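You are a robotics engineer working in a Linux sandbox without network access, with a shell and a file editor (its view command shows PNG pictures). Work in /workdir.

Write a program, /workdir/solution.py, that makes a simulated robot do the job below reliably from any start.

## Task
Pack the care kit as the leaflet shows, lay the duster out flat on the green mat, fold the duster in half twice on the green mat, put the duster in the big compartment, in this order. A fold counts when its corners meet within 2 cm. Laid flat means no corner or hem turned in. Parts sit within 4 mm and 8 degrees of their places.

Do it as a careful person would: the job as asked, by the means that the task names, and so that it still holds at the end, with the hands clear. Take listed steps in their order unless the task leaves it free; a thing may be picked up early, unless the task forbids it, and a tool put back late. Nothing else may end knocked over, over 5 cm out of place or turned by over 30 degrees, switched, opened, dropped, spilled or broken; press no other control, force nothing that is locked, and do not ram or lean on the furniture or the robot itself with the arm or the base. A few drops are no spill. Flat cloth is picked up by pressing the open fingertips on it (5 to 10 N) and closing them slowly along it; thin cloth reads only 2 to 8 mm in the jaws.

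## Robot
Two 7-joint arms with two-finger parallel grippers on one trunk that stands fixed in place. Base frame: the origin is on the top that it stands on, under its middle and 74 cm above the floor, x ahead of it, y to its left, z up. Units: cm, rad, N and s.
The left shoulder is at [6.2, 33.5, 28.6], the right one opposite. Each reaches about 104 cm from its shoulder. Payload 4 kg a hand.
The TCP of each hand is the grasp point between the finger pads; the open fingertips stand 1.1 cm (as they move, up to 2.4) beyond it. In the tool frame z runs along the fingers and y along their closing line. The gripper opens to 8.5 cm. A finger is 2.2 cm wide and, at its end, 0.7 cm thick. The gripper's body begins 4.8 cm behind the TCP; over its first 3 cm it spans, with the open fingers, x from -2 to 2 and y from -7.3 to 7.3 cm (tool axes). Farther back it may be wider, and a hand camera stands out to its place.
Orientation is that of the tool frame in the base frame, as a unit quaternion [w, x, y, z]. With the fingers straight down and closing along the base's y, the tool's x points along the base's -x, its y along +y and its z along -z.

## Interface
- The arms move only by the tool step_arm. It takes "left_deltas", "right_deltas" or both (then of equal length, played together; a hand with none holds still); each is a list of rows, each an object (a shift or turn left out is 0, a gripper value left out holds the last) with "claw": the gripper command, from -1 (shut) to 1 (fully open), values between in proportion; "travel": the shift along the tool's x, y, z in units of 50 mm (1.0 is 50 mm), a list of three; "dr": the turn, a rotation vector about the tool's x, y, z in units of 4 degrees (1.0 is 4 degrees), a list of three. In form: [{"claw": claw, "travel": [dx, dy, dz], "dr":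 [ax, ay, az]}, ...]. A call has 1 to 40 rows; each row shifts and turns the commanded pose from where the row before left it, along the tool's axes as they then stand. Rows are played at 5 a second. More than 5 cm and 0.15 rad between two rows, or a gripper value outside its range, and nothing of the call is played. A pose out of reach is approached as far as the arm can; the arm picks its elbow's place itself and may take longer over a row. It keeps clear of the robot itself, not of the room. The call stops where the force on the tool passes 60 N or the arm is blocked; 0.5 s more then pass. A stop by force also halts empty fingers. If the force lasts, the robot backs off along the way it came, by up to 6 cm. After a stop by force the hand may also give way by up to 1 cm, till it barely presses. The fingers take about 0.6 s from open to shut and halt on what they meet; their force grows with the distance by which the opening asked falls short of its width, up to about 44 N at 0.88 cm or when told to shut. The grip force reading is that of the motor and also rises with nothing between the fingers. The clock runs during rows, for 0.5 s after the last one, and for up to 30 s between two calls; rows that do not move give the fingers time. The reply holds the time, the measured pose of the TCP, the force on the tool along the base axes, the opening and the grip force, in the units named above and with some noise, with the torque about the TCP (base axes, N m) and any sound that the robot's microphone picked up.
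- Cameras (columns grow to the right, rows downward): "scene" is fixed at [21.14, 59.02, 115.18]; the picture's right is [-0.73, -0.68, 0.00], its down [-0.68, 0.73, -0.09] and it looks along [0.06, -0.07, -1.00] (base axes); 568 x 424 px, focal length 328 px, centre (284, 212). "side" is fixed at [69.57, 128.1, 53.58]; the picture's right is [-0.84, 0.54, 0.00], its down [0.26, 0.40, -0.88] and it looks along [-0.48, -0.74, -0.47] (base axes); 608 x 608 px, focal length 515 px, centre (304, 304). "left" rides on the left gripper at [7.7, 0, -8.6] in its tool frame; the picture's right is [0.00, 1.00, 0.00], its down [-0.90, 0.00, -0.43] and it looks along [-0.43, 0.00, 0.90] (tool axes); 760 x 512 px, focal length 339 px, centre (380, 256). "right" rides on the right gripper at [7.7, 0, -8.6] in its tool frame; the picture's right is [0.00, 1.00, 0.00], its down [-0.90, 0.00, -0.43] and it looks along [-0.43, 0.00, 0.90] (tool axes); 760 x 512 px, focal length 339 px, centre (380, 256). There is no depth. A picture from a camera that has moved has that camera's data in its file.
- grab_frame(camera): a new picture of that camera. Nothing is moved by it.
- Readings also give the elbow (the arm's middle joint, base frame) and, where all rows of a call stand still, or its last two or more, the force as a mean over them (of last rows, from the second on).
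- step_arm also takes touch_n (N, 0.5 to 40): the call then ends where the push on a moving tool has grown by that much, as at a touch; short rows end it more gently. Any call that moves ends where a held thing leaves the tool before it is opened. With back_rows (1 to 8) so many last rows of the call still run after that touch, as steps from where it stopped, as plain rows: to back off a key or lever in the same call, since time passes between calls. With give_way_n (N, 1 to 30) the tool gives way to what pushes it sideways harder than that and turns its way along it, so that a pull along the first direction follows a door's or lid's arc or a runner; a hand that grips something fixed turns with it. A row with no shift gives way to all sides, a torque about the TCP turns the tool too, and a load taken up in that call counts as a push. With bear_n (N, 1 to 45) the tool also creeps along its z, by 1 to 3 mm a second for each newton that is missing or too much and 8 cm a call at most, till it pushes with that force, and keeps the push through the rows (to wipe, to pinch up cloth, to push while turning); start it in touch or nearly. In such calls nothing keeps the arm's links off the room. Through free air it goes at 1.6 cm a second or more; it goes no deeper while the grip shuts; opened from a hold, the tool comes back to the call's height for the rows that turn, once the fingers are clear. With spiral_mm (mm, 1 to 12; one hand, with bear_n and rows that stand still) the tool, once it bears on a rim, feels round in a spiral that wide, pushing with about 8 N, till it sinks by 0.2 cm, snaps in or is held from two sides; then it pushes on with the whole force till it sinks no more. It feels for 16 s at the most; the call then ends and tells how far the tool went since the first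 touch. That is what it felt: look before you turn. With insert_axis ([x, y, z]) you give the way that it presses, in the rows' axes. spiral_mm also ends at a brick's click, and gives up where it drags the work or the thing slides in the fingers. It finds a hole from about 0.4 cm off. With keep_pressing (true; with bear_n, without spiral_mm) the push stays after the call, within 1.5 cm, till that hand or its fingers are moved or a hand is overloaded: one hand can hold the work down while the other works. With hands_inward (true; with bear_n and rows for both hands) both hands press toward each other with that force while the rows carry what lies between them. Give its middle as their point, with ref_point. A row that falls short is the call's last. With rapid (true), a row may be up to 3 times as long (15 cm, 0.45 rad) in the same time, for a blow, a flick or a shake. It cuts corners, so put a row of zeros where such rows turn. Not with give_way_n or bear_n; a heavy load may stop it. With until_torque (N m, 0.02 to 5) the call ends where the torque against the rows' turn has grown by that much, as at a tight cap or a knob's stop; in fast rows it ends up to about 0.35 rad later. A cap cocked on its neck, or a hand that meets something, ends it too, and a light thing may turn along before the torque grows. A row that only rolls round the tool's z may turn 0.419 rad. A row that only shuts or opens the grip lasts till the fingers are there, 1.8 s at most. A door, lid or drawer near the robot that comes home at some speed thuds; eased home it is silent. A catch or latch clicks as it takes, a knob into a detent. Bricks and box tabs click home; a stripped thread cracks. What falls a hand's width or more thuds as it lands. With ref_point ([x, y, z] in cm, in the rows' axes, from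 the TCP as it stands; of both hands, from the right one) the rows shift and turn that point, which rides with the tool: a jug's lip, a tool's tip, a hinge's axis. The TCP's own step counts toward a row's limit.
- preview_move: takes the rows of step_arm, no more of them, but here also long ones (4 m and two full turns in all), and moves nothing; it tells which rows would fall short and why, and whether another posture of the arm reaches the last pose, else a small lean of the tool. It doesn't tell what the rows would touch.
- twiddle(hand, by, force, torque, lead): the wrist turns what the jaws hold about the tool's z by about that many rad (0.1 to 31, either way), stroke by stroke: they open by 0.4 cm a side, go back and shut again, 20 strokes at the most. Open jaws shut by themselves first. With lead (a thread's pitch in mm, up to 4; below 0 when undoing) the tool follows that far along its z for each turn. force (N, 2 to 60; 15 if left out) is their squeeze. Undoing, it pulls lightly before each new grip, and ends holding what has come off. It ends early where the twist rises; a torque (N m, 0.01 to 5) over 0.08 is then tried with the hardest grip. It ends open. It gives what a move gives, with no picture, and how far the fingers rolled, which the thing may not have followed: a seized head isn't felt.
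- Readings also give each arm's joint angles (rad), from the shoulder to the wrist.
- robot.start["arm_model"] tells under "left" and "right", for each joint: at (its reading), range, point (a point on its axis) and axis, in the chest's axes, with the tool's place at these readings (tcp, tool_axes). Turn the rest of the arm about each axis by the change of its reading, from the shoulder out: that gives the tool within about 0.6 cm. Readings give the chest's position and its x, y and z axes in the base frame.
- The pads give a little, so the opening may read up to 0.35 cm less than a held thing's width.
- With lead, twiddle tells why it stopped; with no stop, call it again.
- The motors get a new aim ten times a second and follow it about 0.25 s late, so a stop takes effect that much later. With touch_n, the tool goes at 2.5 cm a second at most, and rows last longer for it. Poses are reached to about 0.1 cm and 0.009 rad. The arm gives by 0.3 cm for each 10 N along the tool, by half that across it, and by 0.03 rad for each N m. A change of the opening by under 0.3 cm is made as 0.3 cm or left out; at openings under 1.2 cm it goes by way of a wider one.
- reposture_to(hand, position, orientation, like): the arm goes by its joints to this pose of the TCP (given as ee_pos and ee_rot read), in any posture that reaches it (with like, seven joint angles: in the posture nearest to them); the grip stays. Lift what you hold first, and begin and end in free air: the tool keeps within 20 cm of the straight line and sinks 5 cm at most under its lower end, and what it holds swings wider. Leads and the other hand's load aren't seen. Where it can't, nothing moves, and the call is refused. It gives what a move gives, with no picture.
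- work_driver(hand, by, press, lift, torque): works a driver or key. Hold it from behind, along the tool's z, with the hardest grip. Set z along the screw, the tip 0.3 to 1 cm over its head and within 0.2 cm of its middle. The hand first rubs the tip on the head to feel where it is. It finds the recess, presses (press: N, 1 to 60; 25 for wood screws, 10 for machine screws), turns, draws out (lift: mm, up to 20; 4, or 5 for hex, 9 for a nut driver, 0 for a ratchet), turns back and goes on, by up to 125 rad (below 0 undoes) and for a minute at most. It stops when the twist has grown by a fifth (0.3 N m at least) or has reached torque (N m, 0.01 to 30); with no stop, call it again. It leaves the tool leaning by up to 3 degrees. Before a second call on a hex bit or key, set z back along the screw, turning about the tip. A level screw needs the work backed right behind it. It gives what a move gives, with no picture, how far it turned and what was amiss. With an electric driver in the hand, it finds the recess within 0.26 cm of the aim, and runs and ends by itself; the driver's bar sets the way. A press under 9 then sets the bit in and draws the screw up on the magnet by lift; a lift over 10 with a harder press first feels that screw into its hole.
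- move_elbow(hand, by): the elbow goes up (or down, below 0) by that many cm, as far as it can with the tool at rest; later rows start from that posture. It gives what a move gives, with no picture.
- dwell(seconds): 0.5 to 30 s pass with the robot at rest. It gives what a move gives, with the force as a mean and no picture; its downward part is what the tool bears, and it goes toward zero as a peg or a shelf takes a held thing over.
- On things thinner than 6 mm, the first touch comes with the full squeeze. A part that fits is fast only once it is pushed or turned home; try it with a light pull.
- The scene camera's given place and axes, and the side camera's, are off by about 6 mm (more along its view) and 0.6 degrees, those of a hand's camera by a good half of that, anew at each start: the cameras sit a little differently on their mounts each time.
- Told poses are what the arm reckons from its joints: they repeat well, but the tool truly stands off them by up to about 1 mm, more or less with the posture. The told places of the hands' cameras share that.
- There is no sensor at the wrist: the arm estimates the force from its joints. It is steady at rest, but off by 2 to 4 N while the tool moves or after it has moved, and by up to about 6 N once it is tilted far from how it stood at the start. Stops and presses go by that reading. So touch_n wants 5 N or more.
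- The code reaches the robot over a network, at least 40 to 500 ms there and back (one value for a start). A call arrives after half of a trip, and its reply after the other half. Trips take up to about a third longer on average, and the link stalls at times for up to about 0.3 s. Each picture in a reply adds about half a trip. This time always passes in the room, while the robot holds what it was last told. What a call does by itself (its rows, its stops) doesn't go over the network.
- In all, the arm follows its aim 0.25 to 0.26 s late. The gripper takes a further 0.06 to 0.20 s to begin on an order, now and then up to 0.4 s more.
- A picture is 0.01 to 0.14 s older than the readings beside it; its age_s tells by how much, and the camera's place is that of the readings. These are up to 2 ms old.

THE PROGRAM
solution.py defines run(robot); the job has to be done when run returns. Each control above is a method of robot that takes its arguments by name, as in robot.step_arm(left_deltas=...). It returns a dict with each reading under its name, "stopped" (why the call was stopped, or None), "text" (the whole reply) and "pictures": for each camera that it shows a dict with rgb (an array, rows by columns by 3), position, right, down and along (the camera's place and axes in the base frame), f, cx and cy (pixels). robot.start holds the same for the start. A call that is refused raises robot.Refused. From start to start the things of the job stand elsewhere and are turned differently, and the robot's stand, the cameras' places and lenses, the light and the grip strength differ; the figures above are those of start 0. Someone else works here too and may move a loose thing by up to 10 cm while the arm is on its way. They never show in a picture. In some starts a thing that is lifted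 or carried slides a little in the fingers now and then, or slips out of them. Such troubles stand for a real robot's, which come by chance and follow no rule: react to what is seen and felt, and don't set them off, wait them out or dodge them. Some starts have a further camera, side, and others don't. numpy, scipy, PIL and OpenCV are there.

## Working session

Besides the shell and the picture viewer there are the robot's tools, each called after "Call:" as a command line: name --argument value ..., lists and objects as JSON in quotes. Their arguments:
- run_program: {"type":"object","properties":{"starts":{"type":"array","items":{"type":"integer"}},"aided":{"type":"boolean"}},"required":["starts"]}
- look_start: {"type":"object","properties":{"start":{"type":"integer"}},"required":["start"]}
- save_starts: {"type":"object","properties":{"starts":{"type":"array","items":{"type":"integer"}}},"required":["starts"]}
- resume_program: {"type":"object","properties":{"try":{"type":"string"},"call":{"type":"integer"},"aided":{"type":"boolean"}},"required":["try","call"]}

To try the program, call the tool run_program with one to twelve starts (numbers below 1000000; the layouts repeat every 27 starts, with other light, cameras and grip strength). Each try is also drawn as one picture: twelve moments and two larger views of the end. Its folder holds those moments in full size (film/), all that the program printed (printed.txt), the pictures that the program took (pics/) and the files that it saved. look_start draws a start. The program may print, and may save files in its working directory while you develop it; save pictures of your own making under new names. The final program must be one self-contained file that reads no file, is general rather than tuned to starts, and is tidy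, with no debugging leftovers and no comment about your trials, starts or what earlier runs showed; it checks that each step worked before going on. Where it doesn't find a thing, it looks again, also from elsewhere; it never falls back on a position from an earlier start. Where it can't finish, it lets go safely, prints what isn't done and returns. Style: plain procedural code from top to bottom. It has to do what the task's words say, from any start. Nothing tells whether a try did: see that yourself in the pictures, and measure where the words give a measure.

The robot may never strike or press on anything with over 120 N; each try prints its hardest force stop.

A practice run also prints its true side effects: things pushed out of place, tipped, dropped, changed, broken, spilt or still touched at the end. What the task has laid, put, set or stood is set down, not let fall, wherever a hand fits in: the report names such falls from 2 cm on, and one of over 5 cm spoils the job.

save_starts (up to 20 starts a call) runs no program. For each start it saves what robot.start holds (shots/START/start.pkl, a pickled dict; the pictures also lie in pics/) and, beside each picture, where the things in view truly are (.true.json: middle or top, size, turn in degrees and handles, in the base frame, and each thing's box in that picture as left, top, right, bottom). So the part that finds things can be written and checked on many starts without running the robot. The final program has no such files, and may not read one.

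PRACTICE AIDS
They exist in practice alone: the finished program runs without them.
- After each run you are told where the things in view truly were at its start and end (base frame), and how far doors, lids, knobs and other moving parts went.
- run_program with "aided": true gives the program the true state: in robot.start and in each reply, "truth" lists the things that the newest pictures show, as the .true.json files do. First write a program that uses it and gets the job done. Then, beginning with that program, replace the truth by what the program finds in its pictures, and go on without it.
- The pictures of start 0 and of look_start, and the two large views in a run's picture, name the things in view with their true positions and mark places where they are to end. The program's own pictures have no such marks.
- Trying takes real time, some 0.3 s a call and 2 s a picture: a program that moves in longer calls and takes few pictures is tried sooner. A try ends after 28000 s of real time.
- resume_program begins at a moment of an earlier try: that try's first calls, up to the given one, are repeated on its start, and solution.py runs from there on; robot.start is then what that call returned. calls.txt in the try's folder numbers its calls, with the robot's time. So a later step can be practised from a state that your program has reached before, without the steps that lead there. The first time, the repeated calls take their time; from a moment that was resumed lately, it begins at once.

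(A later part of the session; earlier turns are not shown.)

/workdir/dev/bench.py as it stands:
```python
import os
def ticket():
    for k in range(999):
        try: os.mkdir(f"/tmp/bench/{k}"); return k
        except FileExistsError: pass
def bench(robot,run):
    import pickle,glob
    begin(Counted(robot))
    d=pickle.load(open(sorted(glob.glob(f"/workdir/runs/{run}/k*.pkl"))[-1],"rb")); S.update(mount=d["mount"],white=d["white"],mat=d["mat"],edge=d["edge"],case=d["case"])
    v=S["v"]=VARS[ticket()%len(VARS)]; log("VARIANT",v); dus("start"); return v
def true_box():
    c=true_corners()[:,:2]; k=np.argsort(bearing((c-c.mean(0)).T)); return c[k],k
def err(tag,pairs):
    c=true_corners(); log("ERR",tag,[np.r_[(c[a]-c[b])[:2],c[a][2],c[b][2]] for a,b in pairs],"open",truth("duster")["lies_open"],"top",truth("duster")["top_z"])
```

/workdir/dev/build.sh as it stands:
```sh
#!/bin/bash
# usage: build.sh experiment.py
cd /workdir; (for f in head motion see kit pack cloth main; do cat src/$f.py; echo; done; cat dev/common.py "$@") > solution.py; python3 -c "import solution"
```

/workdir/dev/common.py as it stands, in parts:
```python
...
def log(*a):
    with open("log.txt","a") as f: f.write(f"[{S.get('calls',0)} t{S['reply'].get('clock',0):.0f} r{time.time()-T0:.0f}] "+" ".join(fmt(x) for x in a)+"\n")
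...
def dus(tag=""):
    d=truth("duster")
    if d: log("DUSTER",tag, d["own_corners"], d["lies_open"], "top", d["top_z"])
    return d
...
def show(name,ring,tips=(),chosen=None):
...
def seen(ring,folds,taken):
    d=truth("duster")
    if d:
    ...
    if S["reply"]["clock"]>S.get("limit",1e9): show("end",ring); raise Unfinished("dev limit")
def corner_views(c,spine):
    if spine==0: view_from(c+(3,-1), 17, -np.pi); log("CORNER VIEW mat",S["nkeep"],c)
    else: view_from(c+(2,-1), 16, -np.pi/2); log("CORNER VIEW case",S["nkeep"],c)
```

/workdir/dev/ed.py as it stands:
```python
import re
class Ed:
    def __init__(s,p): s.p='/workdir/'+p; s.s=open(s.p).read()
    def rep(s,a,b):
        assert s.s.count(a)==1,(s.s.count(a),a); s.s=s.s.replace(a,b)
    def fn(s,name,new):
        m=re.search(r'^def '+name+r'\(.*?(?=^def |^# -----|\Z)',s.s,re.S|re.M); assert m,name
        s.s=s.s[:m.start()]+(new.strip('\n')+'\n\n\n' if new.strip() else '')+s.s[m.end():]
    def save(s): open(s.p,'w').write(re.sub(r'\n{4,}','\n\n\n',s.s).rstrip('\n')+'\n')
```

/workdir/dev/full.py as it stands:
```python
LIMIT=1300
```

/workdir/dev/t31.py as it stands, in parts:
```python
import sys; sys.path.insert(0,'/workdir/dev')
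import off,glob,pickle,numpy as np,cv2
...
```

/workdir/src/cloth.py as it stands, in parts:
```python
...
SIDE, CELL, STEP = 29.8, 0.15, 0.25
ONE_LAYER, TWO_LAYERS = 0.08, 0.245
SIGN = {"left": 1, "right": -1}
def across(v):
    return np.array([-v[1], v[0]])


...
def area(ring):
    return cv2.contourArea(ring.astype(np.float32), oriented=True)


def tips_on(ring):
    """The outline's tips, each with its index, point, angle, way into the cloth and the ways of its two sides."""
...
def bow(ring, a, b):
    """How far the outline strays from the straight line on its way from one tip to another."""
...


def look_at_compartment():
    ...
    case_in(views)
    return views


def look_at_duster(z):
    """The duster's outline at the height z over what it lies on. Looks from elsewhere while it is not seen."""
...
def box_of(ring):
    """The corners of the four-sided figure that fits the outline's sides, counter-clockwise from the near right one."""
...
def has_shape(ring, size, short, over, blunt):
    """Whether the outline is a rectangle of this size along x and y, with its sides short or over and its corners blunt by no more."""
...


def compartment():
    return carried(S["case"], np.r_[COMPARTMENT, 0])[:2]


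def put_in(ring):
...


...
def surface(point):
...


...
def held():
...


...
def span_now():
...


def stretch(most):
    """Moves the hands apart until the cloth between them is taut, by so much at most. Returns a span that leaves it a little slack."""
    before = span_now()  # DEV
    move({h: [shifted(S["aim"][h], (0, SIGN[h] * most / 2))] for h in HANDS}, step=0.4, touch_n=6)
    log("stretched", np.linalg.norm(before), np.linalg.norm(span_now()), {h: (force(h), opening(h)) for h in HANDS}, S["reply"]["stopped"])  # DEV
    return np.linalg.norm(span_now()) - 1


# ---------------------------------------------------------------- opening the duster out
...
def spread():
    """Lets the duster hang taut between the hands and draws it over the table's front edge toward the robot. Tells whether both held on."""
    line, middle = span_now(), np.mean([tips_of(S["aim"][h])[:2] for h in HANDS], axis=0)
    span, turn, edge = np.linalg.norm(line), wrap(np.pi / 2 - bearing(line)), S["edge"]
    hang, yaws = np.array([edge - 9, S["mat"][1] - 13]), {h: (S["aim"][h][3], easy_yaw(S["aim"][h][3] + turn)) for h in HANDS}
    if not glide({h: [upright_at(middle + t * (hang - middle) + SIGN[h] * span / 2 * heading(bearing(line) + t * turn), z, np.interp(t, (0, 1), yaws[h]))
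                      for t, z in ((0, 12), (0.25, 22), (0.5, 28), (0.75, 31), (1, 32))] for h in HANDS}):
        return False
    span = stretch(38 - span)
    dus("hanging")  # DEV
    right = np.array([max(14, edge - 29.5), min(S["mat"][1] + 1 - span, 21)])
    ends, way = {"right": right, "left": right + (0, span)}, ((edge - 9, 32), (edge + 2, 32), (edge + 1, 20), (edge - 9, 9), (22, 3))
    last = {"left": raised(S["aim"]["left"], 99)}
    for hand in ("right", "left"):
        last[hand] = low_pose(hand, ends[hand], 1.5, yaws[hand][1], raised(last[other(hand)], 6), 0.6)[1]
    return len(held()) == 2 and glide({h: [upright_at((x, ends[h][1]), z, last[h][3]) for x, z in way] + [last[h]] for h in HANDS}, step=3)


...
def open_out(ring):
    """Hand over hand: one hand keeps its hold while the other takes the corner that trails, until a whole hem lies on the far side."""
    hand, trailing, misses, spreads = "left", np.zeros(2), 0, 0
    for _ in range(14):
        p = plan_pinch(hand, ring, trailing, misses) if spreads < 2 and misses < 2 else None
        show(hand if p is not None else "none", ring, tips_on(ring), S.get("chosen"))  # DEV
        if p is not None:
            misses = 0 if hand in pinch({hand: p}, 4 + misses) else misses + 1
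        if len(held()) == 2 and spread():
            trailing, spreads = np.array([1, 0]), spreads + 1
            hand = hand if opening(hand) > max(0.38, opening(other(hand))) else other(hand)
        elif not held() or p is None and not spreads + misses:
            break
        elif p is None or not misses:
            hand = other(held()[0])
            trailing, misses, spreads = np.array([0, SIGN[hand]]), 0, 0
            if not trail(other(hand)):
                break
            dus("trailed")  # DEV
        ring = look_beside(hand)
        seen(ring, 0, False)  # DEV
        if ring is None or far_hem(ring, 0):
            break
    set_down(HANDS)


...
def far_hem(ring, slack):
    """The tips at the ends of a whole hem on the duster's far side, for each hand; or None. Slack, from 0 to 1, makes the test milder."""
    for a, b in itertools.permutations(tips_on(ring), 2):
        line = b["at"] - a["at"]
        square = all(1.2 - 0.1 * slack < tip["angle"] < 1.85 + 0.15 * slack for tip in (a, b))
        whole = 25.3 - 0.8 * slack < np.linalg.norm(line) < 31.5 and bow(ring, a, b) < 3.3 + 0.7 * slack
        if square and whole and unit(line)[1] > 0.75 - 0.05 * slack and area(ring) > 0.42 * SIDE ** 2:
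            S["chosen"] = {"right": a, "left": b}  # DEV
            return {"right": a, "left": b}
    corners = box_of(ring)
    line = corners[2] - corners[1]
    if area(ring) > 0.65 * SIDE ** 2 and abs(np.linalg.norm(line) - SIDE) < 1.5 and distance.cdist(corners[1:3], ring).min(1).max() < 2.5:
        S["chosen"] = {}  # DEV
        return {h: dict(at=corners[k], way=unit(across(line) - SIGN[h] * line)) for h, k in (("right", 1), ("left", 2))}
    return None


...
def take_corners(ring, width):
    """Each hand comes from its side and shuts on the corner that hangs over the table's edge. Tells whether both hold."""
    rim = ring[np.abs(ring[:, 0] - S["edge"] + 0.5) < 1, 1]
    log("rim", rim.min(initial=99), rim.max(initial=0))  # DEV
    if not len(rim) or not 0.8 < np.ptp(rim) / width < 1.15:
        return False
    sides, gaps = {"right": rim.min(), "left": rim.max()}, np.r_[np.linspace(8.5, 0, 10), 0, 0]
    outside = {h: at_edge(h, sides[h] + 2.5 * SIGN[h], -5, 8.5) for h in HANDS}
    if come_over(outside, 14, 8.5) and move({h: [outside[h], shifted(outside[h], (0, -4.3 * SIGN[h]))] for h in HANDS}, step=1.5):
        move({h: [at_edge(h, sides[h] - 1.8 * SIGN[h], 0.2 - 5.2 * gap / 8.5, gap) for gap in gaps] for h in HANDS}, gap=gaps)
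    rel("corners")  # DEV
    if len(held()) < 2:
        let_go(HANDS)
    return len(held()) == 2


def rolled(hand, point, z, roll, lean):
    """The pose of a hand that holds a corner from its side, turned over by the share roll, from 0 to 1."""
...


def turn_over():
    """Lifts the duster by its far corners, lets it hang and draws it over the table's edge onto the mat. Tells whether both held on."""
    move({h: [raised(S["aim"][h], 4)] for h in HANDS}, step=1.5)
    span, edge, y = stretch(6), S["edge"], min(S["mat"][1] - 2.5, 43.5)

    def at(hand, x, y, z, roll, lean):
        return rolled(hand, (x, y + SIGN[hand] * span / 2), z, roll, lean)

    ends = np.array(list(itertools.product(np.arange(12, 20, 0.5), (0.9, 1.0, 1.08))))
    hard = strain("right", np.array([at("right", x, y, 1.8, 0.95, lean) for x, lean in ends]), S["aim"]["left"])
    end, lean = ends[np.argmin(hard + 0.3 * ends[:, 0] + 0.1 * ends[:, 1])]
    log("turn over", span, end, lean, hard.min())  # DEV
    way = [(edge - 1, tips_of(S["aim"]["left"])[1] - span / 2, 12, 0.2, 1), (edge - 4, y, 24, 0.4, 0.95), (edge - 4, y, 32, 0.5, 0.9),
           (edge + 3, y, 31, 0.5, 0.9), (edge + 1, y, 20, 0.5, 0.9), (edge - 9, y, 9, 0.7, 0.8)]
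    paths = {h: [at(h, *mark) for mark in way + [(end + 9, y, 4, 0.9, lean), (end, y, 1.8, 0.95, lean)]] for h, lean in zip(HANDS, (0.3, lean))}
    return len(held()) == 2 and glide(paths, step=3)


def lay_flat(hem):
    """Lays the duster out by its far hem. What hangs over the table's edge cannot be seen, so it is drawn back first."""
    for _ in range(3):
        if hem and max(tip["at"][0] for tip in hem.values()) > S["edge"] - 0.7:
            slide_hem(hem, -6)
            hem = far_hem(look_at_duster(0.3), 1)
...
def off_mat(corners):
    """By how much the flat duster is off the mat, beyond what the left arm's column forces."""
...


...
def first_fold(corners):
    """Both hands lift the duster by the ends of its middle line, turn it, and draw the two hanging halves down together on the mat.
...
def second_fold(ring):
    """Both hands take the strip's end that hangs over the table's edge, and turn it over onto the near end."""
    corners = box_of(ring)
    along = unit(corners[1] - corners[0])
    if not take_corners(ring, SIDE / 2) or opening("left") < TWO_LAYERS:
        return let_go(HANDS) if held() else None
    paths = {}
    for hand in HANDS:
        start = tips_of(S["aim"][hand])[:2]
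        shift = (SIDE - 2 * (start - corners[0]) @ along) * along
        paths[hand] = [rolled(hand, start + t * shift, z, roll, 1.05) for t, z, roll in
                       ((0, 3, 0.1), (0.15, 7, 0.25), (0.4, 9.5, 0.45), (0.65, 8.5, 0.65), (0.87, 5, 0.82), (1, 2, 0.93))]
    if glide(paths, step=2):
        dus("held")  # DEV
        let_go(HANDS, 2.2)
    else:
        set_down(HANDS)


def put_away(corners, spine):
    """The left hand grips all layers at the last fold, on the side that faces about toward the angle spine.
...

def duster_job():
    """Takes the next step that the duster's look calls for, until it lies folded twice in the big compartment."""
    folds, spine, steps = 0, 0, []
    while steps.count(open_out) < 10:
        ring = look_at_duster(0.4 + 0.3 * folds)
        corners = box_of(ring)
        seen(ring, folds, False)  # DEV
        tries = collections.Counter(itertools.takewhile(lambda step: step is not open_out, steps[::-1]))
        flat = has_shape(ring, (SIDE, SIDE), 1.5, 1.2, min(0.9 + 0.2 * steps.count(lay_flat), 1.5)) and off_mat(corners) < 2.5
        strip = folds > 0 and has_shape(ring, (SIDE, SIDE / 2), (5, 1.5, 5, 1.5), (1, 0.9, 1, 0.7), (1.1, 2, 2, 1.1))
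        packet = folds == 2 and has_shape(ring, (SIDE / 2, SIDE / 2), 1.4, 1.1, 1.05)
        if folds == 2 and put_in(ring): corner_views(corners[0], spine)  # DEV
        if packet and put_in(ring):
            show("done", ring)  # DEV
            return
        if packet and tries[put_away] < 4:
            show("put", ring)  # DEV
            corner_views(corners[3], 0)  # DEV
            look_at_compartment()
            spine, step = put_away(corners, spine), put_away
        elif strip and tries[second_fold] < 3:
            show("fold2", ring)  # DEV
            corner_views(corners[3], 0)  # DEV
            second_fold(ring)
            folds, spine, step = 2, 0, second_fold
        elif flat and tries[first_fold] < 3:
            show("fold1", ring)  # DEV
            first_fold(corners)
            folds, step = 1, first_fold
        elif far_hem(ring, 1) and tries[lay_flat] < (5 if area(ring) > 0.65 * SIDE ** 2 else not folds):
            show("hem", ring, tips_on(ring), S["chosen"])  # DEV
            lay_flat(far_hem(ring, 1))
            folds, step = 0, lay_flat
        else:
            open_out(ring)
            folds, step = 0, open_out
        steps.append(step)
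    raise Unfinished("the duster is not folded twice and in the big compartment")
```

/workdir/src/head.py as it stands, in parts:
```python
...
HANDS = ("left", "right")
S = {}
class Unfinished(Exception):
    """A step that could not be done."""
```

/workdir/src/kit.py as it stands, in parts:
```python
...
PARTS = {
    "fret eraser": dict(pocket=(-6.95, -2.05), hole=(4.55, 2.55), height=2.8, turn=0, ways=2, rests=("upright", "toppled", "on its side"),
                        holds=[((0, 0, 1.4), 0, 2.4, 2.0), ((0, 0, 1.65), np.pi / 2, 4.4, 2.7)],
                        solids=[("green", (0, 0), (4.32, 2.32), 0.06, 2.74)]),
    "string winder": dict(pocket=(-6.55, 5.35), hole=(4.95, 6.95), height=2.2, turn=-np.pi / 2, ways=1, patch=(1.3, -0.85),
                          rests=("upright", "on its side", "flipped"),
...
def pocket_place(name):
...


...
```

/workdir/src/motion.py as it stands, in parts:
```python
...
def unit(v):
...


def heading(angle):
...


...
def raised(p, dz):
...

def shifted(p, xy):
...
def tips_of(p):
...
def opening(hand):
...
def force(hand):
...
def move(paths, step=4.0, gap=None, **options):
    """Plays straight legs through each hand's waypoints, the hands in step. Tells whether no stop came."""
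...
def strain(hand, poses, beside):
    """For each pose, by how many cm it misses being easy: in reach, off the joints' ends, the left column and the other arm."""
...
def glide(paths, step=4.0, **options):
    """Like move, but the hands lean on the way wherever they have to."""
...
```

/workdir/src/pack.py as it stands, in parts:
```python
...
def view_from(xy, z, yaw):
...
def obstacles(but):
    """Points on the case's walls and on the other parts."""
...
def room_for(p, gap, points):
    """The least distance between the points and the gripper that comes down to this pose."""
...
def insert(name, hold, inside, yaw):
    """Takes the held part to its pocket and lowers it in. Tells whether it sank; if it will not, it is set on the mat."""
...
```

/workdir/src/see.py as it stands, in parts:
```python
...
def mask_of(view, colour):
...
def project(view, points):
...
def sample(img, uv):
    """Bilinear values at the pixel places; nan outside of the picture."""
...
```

View /tmp/a.png

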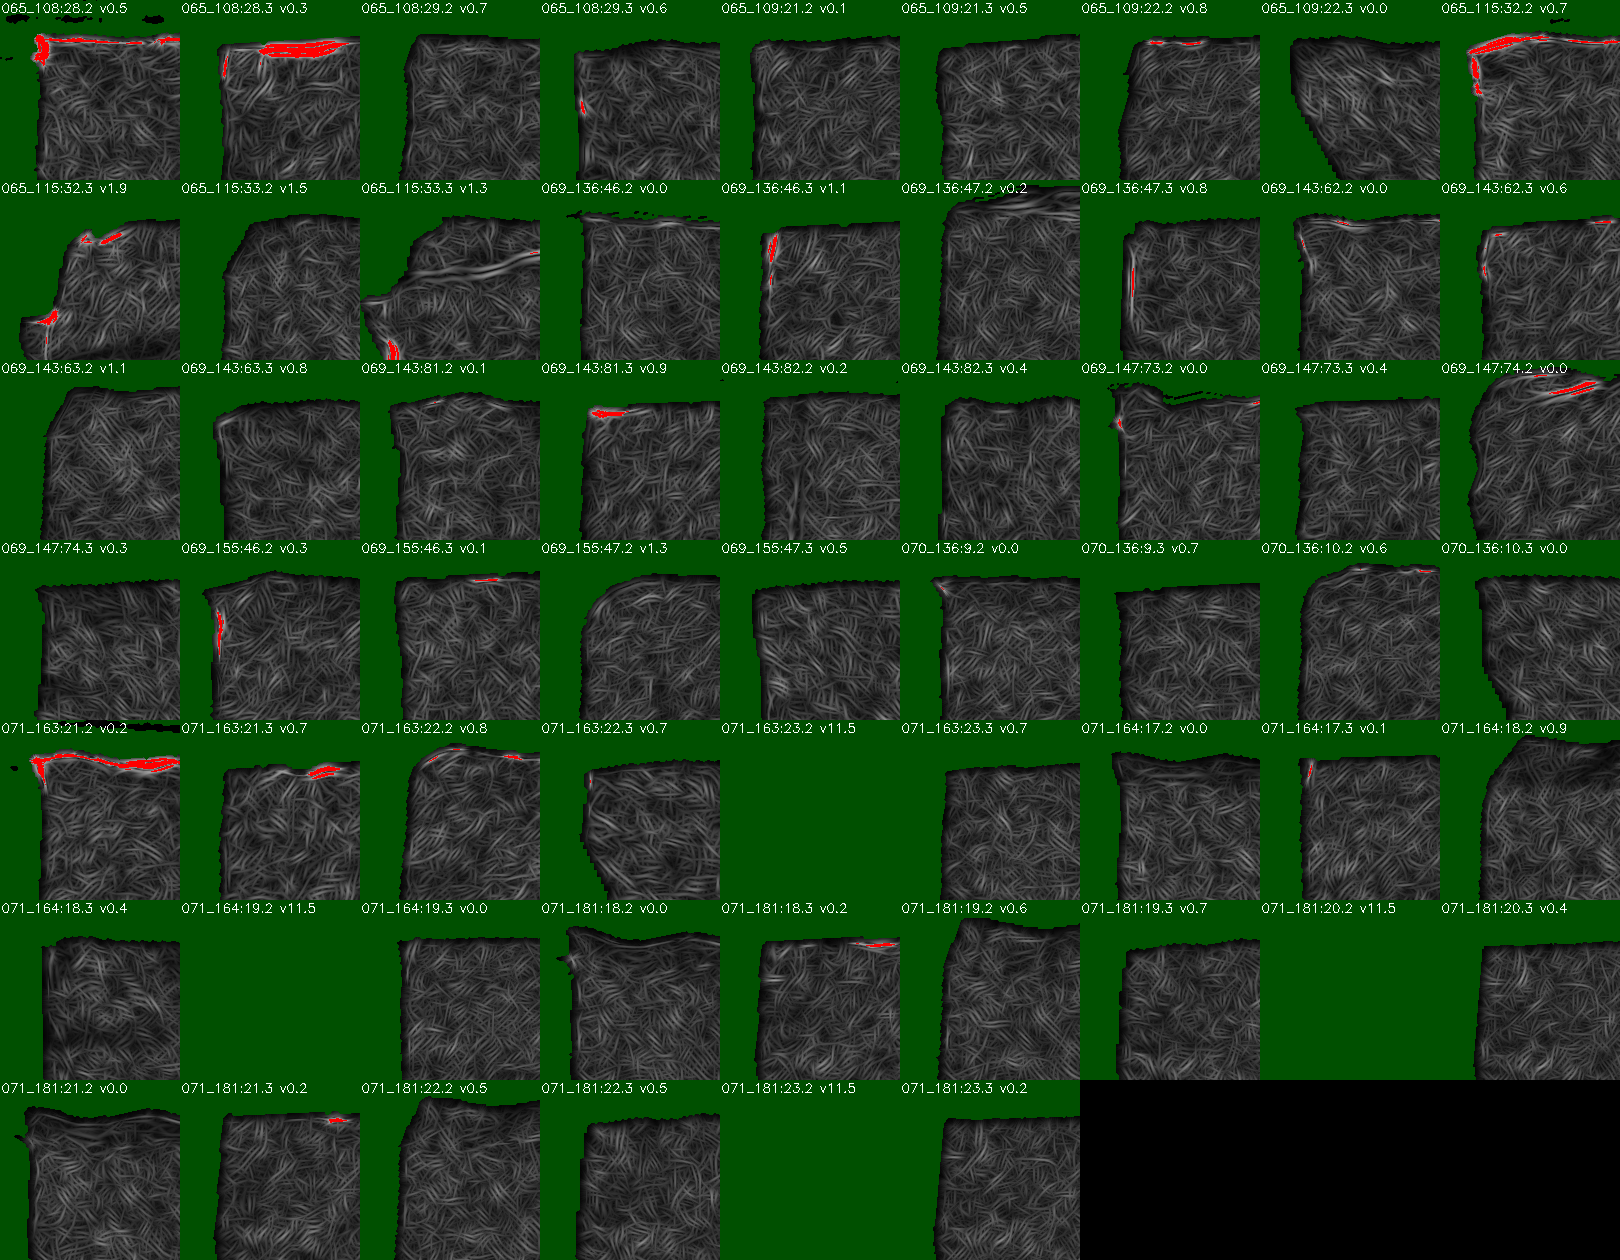

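```bash
cd /workdir; cp src/cloth.py dev/cloth_v7.py; cat > /tmp/e.py <<'E'
import sys; sys.path.insert(0,'/workdir/dev')
from ed import Ed
e=Ed('src/cloth.py')
e.rep("ONE_LAYER, TWO_LAYERS = 0.08, 0.245","ONE_LAYER, TWO_LAYERS, DEPTH = 0.1, 0.21, 2.5")
e.rep('''def compartment():
''','''def top_layer_off(view, corner, ways, z):
    """How far inside of the corner the topmost layer ends. The view shows its hems as fine steps in the brightness."""
    cell, cells = 0.05, np.moveaxis(np.mgrid[-2:12:280j, -2:12:280j], 0, -1)
    uv = project(view, np.dstack([corner + cells @ ways, np.full(cells.shape[:2], z)]))
    mask, shade = sample(mask_of(view, "tan"), uv), np.log(np.nan_to_num(sample(view["img"], uv)[..., :2].sum(2)) + 0.02)
    cloth = ndimage.binary_fill_holes(mask > 0.5)
    inner = ndimage.binary_erosion(cloth, iterations=6, border_value=1)
    slopes = [ndimage.gaussian_filter(shade, 1.2, order=order) * inner for order in ((1, 0), (0, 1))]
    slopes = np.dstack([slope - ndimage.gaussian_filter(slope, 4) for slope in slopes])
    near, steps = np.moveaxis(np.mgrid[-12:13, -12:13], 0, -1), 0
    for normal in heading(np.arange(12) * np.pi / 12).T:
        line = np.exp(-(near @ normal) ** 2 - (near @ across(normal)) ** 2 / 72)
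        steps = np.maximum(steps, np.abs(cv2.filter2D(slopes @ normal, -1, line)))
    grain = np.median(steps[inner]) if inner.any() else np.inf
    S["steps"] = steps / grain, cloth  # DEV
    ends, reach = np.isfinite(mask) & ~cloth | inner & (steps > 3.2 * grain), np.arange(0, 11.5, cell)
    rays = [ends[tuple(np.int32((2 + reach * heading(angle)[:, None]) / cell))] for angle in np.linspace(0.25, 1.32, 15)]
    return np.percentile([reach[ray].max(initial=0) for ray in rays], 22)


def corners_meet(corners, spine):
    """Looks closely at the folded duster's open corner, given the angle toward which its last fold faces."""
    k = np.argmax(corners @ heading(spine + 0.75 * np.pi))
    ways = np.array([unit(corners[(k + step) % 4] - corners[k]) for step in (1, -1)])
    views = [view_from(corners[k] + 6 * ways.sum(0), 17, yaw) for yaw in (-np.pi, -np.pi / 2)]
    offs = [top_layer_off(view, corners[k], ways, surface(corners[k]) + 0.5) for view in views]
    log("CORNER VIEW", S["nkeep"], k, corners[k], offs); dus("corner")  # DEV
    return max(offs) < 1.7


def compartment():
''')
e.fn("stretch",'''
def stretch(most):
    """Moves the hands apart until the cloth between them is taut, to this span at most. Returns a span that leaves it a little slack."""
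    more = max(0, most - np.linalg.norm(span_now()))
    loose = move({h: [shifted(S["aim"][h], (0, SIGN[h] * more / 2))] for h in HANDS}, step=0.4, touch_n=6)
    log("stretched", most - more, np.linalg.norm(span_now()), {h: (force(h), opening(h)) for h in HANDS}, S["reply"]["stopped"])  # DEV
    return np.linalg.norm(span_now()) - (0 if loose else 1)
''')
e.rep("span = stretch(38 - span)","span = stretch(37)")
e.rep('''square = all(1.2 - 0.1 * slack < tip["angle"] < 1.85 + 0.15 * slack for tip in (a, b))
        whole = 25.3 - 0.8 * slack < np.linalg.norm(line) < 31.5 and bow(ring, a, b) < 3.3 + 0.7 * slack
        if square and whole and unit(line)[1] > 0.75 - 0.05 * slack and area(ring) > 0.42 * SIDE ** 2:''',
'''square = all(abs(tip["angle"] - 1.53) < 0.35 + 0.4 * slack for tip in (a, b))
        whole = 25.5 - slack < np.linalg.norm(line) < 31.5 and bow(ring, a, b) < 2.9 + 0.4 * slack
        if square and whole and unit(line)[1] > 0.75 - 0.17 * slack and area(ring) > (0.45 - 0.03 * slack) * SIDE ** 2:''')
e.rep("far_hem(ring, 0):","far_hem(ring, 0.35 * spreads):")
e.rep("shifted(outside[h], (0, -4.3 * SIGN[h]))","shifted(outside[h], (0, -(2.5 + DEPTH) * SIGN[h]))")
e.rep("sides[h] - 1.8 * SIGN[h]","sides[h] - DEPTH * SIGN[h]")
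e.fn("turn_over",'''
def turn_over():
    """Lifts the duster by its far corners, lets it hang and draws it over the table's edge onto the mat. Tells whether both held on.

    The hands end as flat as the left arm's column and the packed case allow, so as not to crease the corners.
    """
    move({h: [raised(S["aim"][h], 4)] for h in HANDS}, step=1.5)
    span, edge, y = stretch(SIDE - 2 * DEPTH - 0.5), S["edge"], min(S["mat"][1] - 2.5, 43.5)

    def at(hand, x, y, z, roll, lean, slack=0):
        return rolled(hand, (x, y + SIGN[hand] * (span / 2 - slack)), z, roll, lean)

    ends = np.array(list(itertools.product(np.arange(12, 20, 0.5), (0.9, 1.0, 1.08))))
    hard = strain("right", np.array([at("right", x, y, 1.8, 0.95, lean) for x, lean in ends]), S["aim"]["left"])
    end, right = ends[np.argmin(hard + 0.3 * ends[:, 0] + 0.1 * ends[:, 1])]
    points = obstacles(None)
    left = max((lean for lean in np.arange(0.3, 0.9, 0.05) if room_for(at("left", end, y, 2.7, 0.95, lean, 0.7), 2.5, points) > 1.4), default=0.3)
    log("turn over", span, end, right, hard.min(), left)  # DEV
    way = [(edge - 1, tips_of(S["aim"]["left"])[1] - span / 2, 12, 0.2, 1), (edge - 4, y, 24, 0.4, 0.95), (edge - 4, y, 32, 0.5, 0.9),
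           (edge + 3, y, 31, 0.5, 0.9), (edge + 1, y, 20, 0.5, 0.9), (edge - 9, y, 9, 0.7, 0.8)]
    lasts = {"left": [(end + 9, y, 4.5, 0.9, left, 0.3), (end, y, 2.7, 0.95, left, 0.7)], "right": [(end + 9, y, 4, 0.9, right), (end, y, 1.8, 0.95, right)]}
    return len(held()) == 2 and glide({h: [at(h, *mark) for mark in way + lasts[h]] for h in HANDS}, step=3)
''')
e.rep('''    if glide(paths, step=2):
        dus("held")  # DEV''','''    if glide(paths, step=2) or all(np.linalg.norm(tips_of(S["aim"][h]) - tips_of(paths[h][-1])) < 3 for h in HANDS):
        dus("held")  # DEV''')
e.fn("duster_job",'''
def duster_job():
    """Takes the next step that the duster's look calls for, until it lies folded twice in the big compartment."""
    folds, spine, steps = 0, 0, []
    while steps.count(open_out) < 14:
        ring = look_at_duster(0.4 + 0.3 * folds)
        corners = box_of(ring)
        seen(ring, folds, False)  # DEV
        tries = collections.Counter(itertools.takewhile(lambda step: step is not open_out, steps[::-1]))
        blunt = np.array([0.87, 1.15, 1.15, 0.7]) + np.clip(0.12 * (steps.count(lay_flat) - 4), 0, 0.5)
        flat = has_shape(ring, (SIDE, SIDE), 1.5, 1.2, blunt) and off_mat(corners) < 2.5
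        strip = folds > 0 and has_shape(ring, (SIDE, SIDE / 2), (5, 1.5, 5, 1.5), (1, 0.9, 1, 0.7), (1.3, 2, 2, 1.3)) and corners_meet(corners, 0)
        packet = folds == 2 and has_shape(ring, (SIDE / 2, SIDE / 2), 2, 1.1, 1.4) and corners_meet(corners, spine)
        if packet and put_in(ring):
            show("done", ring)  # DEV
            return
        if packet and tries[put_away] < 4:
            show("put", ring)  # DEV
            look_at_compartment()
            spine, step = put_away(corners, spine), put_away
        elif strip and tries[second_fold] < 3:
            show("fold2", ring)  # DEV
            second_fold(ring)
            folds, spine, step = 2, 0, second_fold
        elif flat and tries[first_fold] < 3:
            show("fold1", ring)  # DEV
            first_fold(corners)
            folds, step = 1, first_fold
        elif far_hem(ring, 1) and tries[lay_flat] < (7 if area(ring) > 0.65 * SIDE ** 2 else not folds):
            show("hem", ring, tips_on(ring), S["chosen"])  # DEV
            lay_flat(far_hem(ring, 1))
            folds, step = 0, lay_flat
        else:
            open_out(ring)
            folds, step = 0, open_out
        steps.append(step)
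    raise Unfinished("the duster is not folded twice and in the big compartment")
''')
e.save()
e=Ed('dev/common.py'); e.fn("corner_views",""); e.save()
E
python3 /tmp/e.py; grep -n "def put_away" -A8 src/cloth.py | head -12; cat > dev/e31.py <<'E'
VARS=[{}]
def run(robot):
    mat=np.array([t for t in robot.start["truth"] if t["name"]=="green mat"][0]["top"][:2])
    bench(robot,"069_start136" if mat[0]<20 else "069_start155")
    S.update(parts={n:pocket_place(n) for n in PARTS},packed=list(PARTS),missed=[],limit=1e9)
    def stop(*a): raise Unfinished("open out")
    globals()["open_out"]=stop
    try:
        for _ in range(2):
            ring=look_at_duster(0.4); seen(ring,0,False); has_shape(ring,(SIDE,SIDE),1,1,1)
            hem=far_hem(ring,1); show("hem",ring,tips_on(ring),S["chosen"]); lay_flat(hem)
        duster_job(); log("DONE")
    except Unfinished as e: log("FAIL",e)
E
dev/build.sh dev/bench.py dev/e31.py
```

```text
550:def put_away(corners, spine):
551-    """The left hand grips all layers at the last fold, on the side that faces about toward the angle spine.
552-
553-    The upper finger comes straight down on them, so that they stay in line, while the lower one sweeps along the mat.
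554-    The hand then draws the duster over the wall into the big compartment. Returns the angle toward which that side then faces.
555-    """
556-    start, way = min((side_tip(corners, k) for k in range(4)), key=lambda side: side[1] @ heading(spine))
557-    spine, point, middle, lean = bearing(-way), start + 2.2 * way, compartment(), 0.5
558-    gaps = 4.4 * np.r_[1, np.linspace(1, 0, 10), 0, 0]
```

```bash
cd /workdir; echo "LIMIT=1000" > dev/full.py; dev/build.sh dev/full.py
```

```text
(no output)
```

Call:
run_program --starts '[196,190]' --aided true

```text
start 196: the program ran to its end; ended at 1031 s after 422 calls; force stops 0; side effects: none; picture: runs/072_start196/film.png
truly, at the start (base frame, cm): string wax stick middle [19.3, 90.3, 3.2], turned -130.0 degrees; cleaner bottle middle [3.8, 83.5, 4.3], turned 11.0 degrees; lemon oil bottle middle [13.9, 89.2, 3.8], turned 61.0 degrees; pick tin middle [18.0, 82.9, 1.5], turned -179.0 degrees; steel slide middle [43.8, 76.6, 2.8], turned -18.0 degrees; fret eraser middle [24.4, 81.5, 1.4], turned 139.0 degrees; string winder middle [38.0, 88.0, 1.1], turned 66.0 degrees; duster middle [26.1, 9.9, 2.3], its own corners [[17.6, 5.2, 0.8], [20.7, 10.3, 0.1], [28.3, 19.4, 0.1], [27.3, 2.5, 0.1]], 20% lying open; green mat top [22.7, 38.0, 0.2], turned 90.0 degrees; big compartment top [30.2, 67.5, 0.6], turned 90.0 degrees; leaflet middle [-10.9, 62.1, 13.3], turned 88.0 degrees; care case middle [23.7, 67.5, 1.3], turned 90.0 degrees; folded teal t-shirt middle [25.0, -17.5, 3.1], turned 91.0 degrees; folded teal t-shirt middle [24.7, -17.9, 1.0], turned 89.0 degrees
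truly, at the end (base frame, cm): string wax stick middle [11.1, 69.4, 3.8], turned -128.0 degrees; cleaner bottle middle [10.9, 60.8, 4.9], turned 59.0 degrees; lemon oil bottle middle [11.0, 65.3, 4.4], turned 86.0 degrees; pick tin middle [11.3, 74.5, 2.1], turned -177.0 degrees; steel slide middle [16.9, 60.7, 3.4], turned 29.0 degrees; fret eraser middle [17.1, 65.6, 2.0], turned 88.0 degrees; string winder middle [17.8, 73.1, 1.7], turned 90.0 degrees; duster middle [32.1, 28.2, 0.6], its own corners [[16.0, 29.2, 0.4], [44.4, 36.7, 0.1], [46.3, 37.5, -0.7], [17.4, 35.2, 0.3]], 52% lying open; green mat top [22.7, 38.0, 0.2], turned 90.0 degrees; big compartment top [30.6, 67.4, 0.6], turned 88.0 degrees; folded teal t-shirt middle [25.0, -17.5, 3.1], turned 91.0 degrees; folded teal t-shirt middle [24.7, -17.9, 1.0], turned 89.0 degrees
Stopped, as dev limit. Not done: laying out, folding and putting away the duster; the last check of the kit.

start 190: the program ran to its end; ended at 1024 s after 462 calls; force stops 0; side effects: none; picture: runs/072_start190/film.png
truly, at the start (base frame, cm): string wax stick middle [11.3, 97.1, 3.2], turned -39.0 degrees; cleaner bottle middle [-5.5, 83.9, 4.3], turned -74.0 degrees; lemon oil bottle middle [32.3, 96.5, 3.8], turned -24.0 degrees; pick tin middle [5.5, 87.5, 1.5], turned -25.0 degrees; steel slide middle [12.1, 92.8, 2.8], turned -87.0 degrees; fret eraser middle [20.6, 97.4, 1.4], turned 137.0 degrees; string winder middle [20.3, 88.8, 1.1], turned -173.0 degrees; duster middle [20.9, 14.8, 2.3], its own corners [[12.5, 11.1, 0.6], [16.4, 16.3, 0.1], [24.0, 23.3, 0.1], [21.7, 5.9, 0.1]], 21% lying open; green mat top [17.7, 43.0, 0.2], turned 90.0 degrees; big compartment top [25.2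, 72.5, 0.6], turned 90.0 degrees; folded teal t-shirt middle [20.0, -12.5, 3.1], turned 91.0 degrees; folded teal t-shirt middle [19.7, -12.9, 1.0], turned 89.0 degrees; care case middle [18.7, 72.5, 1.3], turned 90.0 degrees
truly, at the end (base frame, cm): string wax stick middle [5.5, 73.8, 3.8], turned -38.0 degrees; cleaner bottle middle [5.5, 65.2, 4.9], turned -26.0 degrees; lemon oil bottle middle [5.6, 69.5, 4.4], turned -23.0 degrees; pick tin middle [5.5, 78.8, 2.1], turned -25.0 degrees; steel slide middle [11.5, 65.2, 3.4], turned -88.0 degrees; fret eraser middle [11.5, 70.2, 2.0], turned 89.0 degrees; string winder middle [11.9, 77.8, 1.7], turned 90.0 degrees; duster middle [17.6, 31.8, 1.2], its own corners [[12.3, 44.4, 1.4], [18.0, 42.8, 4.1], [19.1, 17.3, 0.1], [29.2, 25.4, 1.4]], 41% lying open; green mat top [17.7, 43.0, 0.2], turned 90.0 degrees; big compartment top [25.0, 72.5, 0.6], turned 90.0 degrees; folded teal t-shirt middle [20.0, -12.5, 3.1], turned 91.0 degrees; folded teal t-shirt middle [19.7, -12.9, 1.0], turned 89.0 degrees; care case middle [18.5, 72.5, 1.3], turned 90.0 degrees
Stopped, as dev limit. Not done: laying out, folding and putting away the duster; the last check of the kit.
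```

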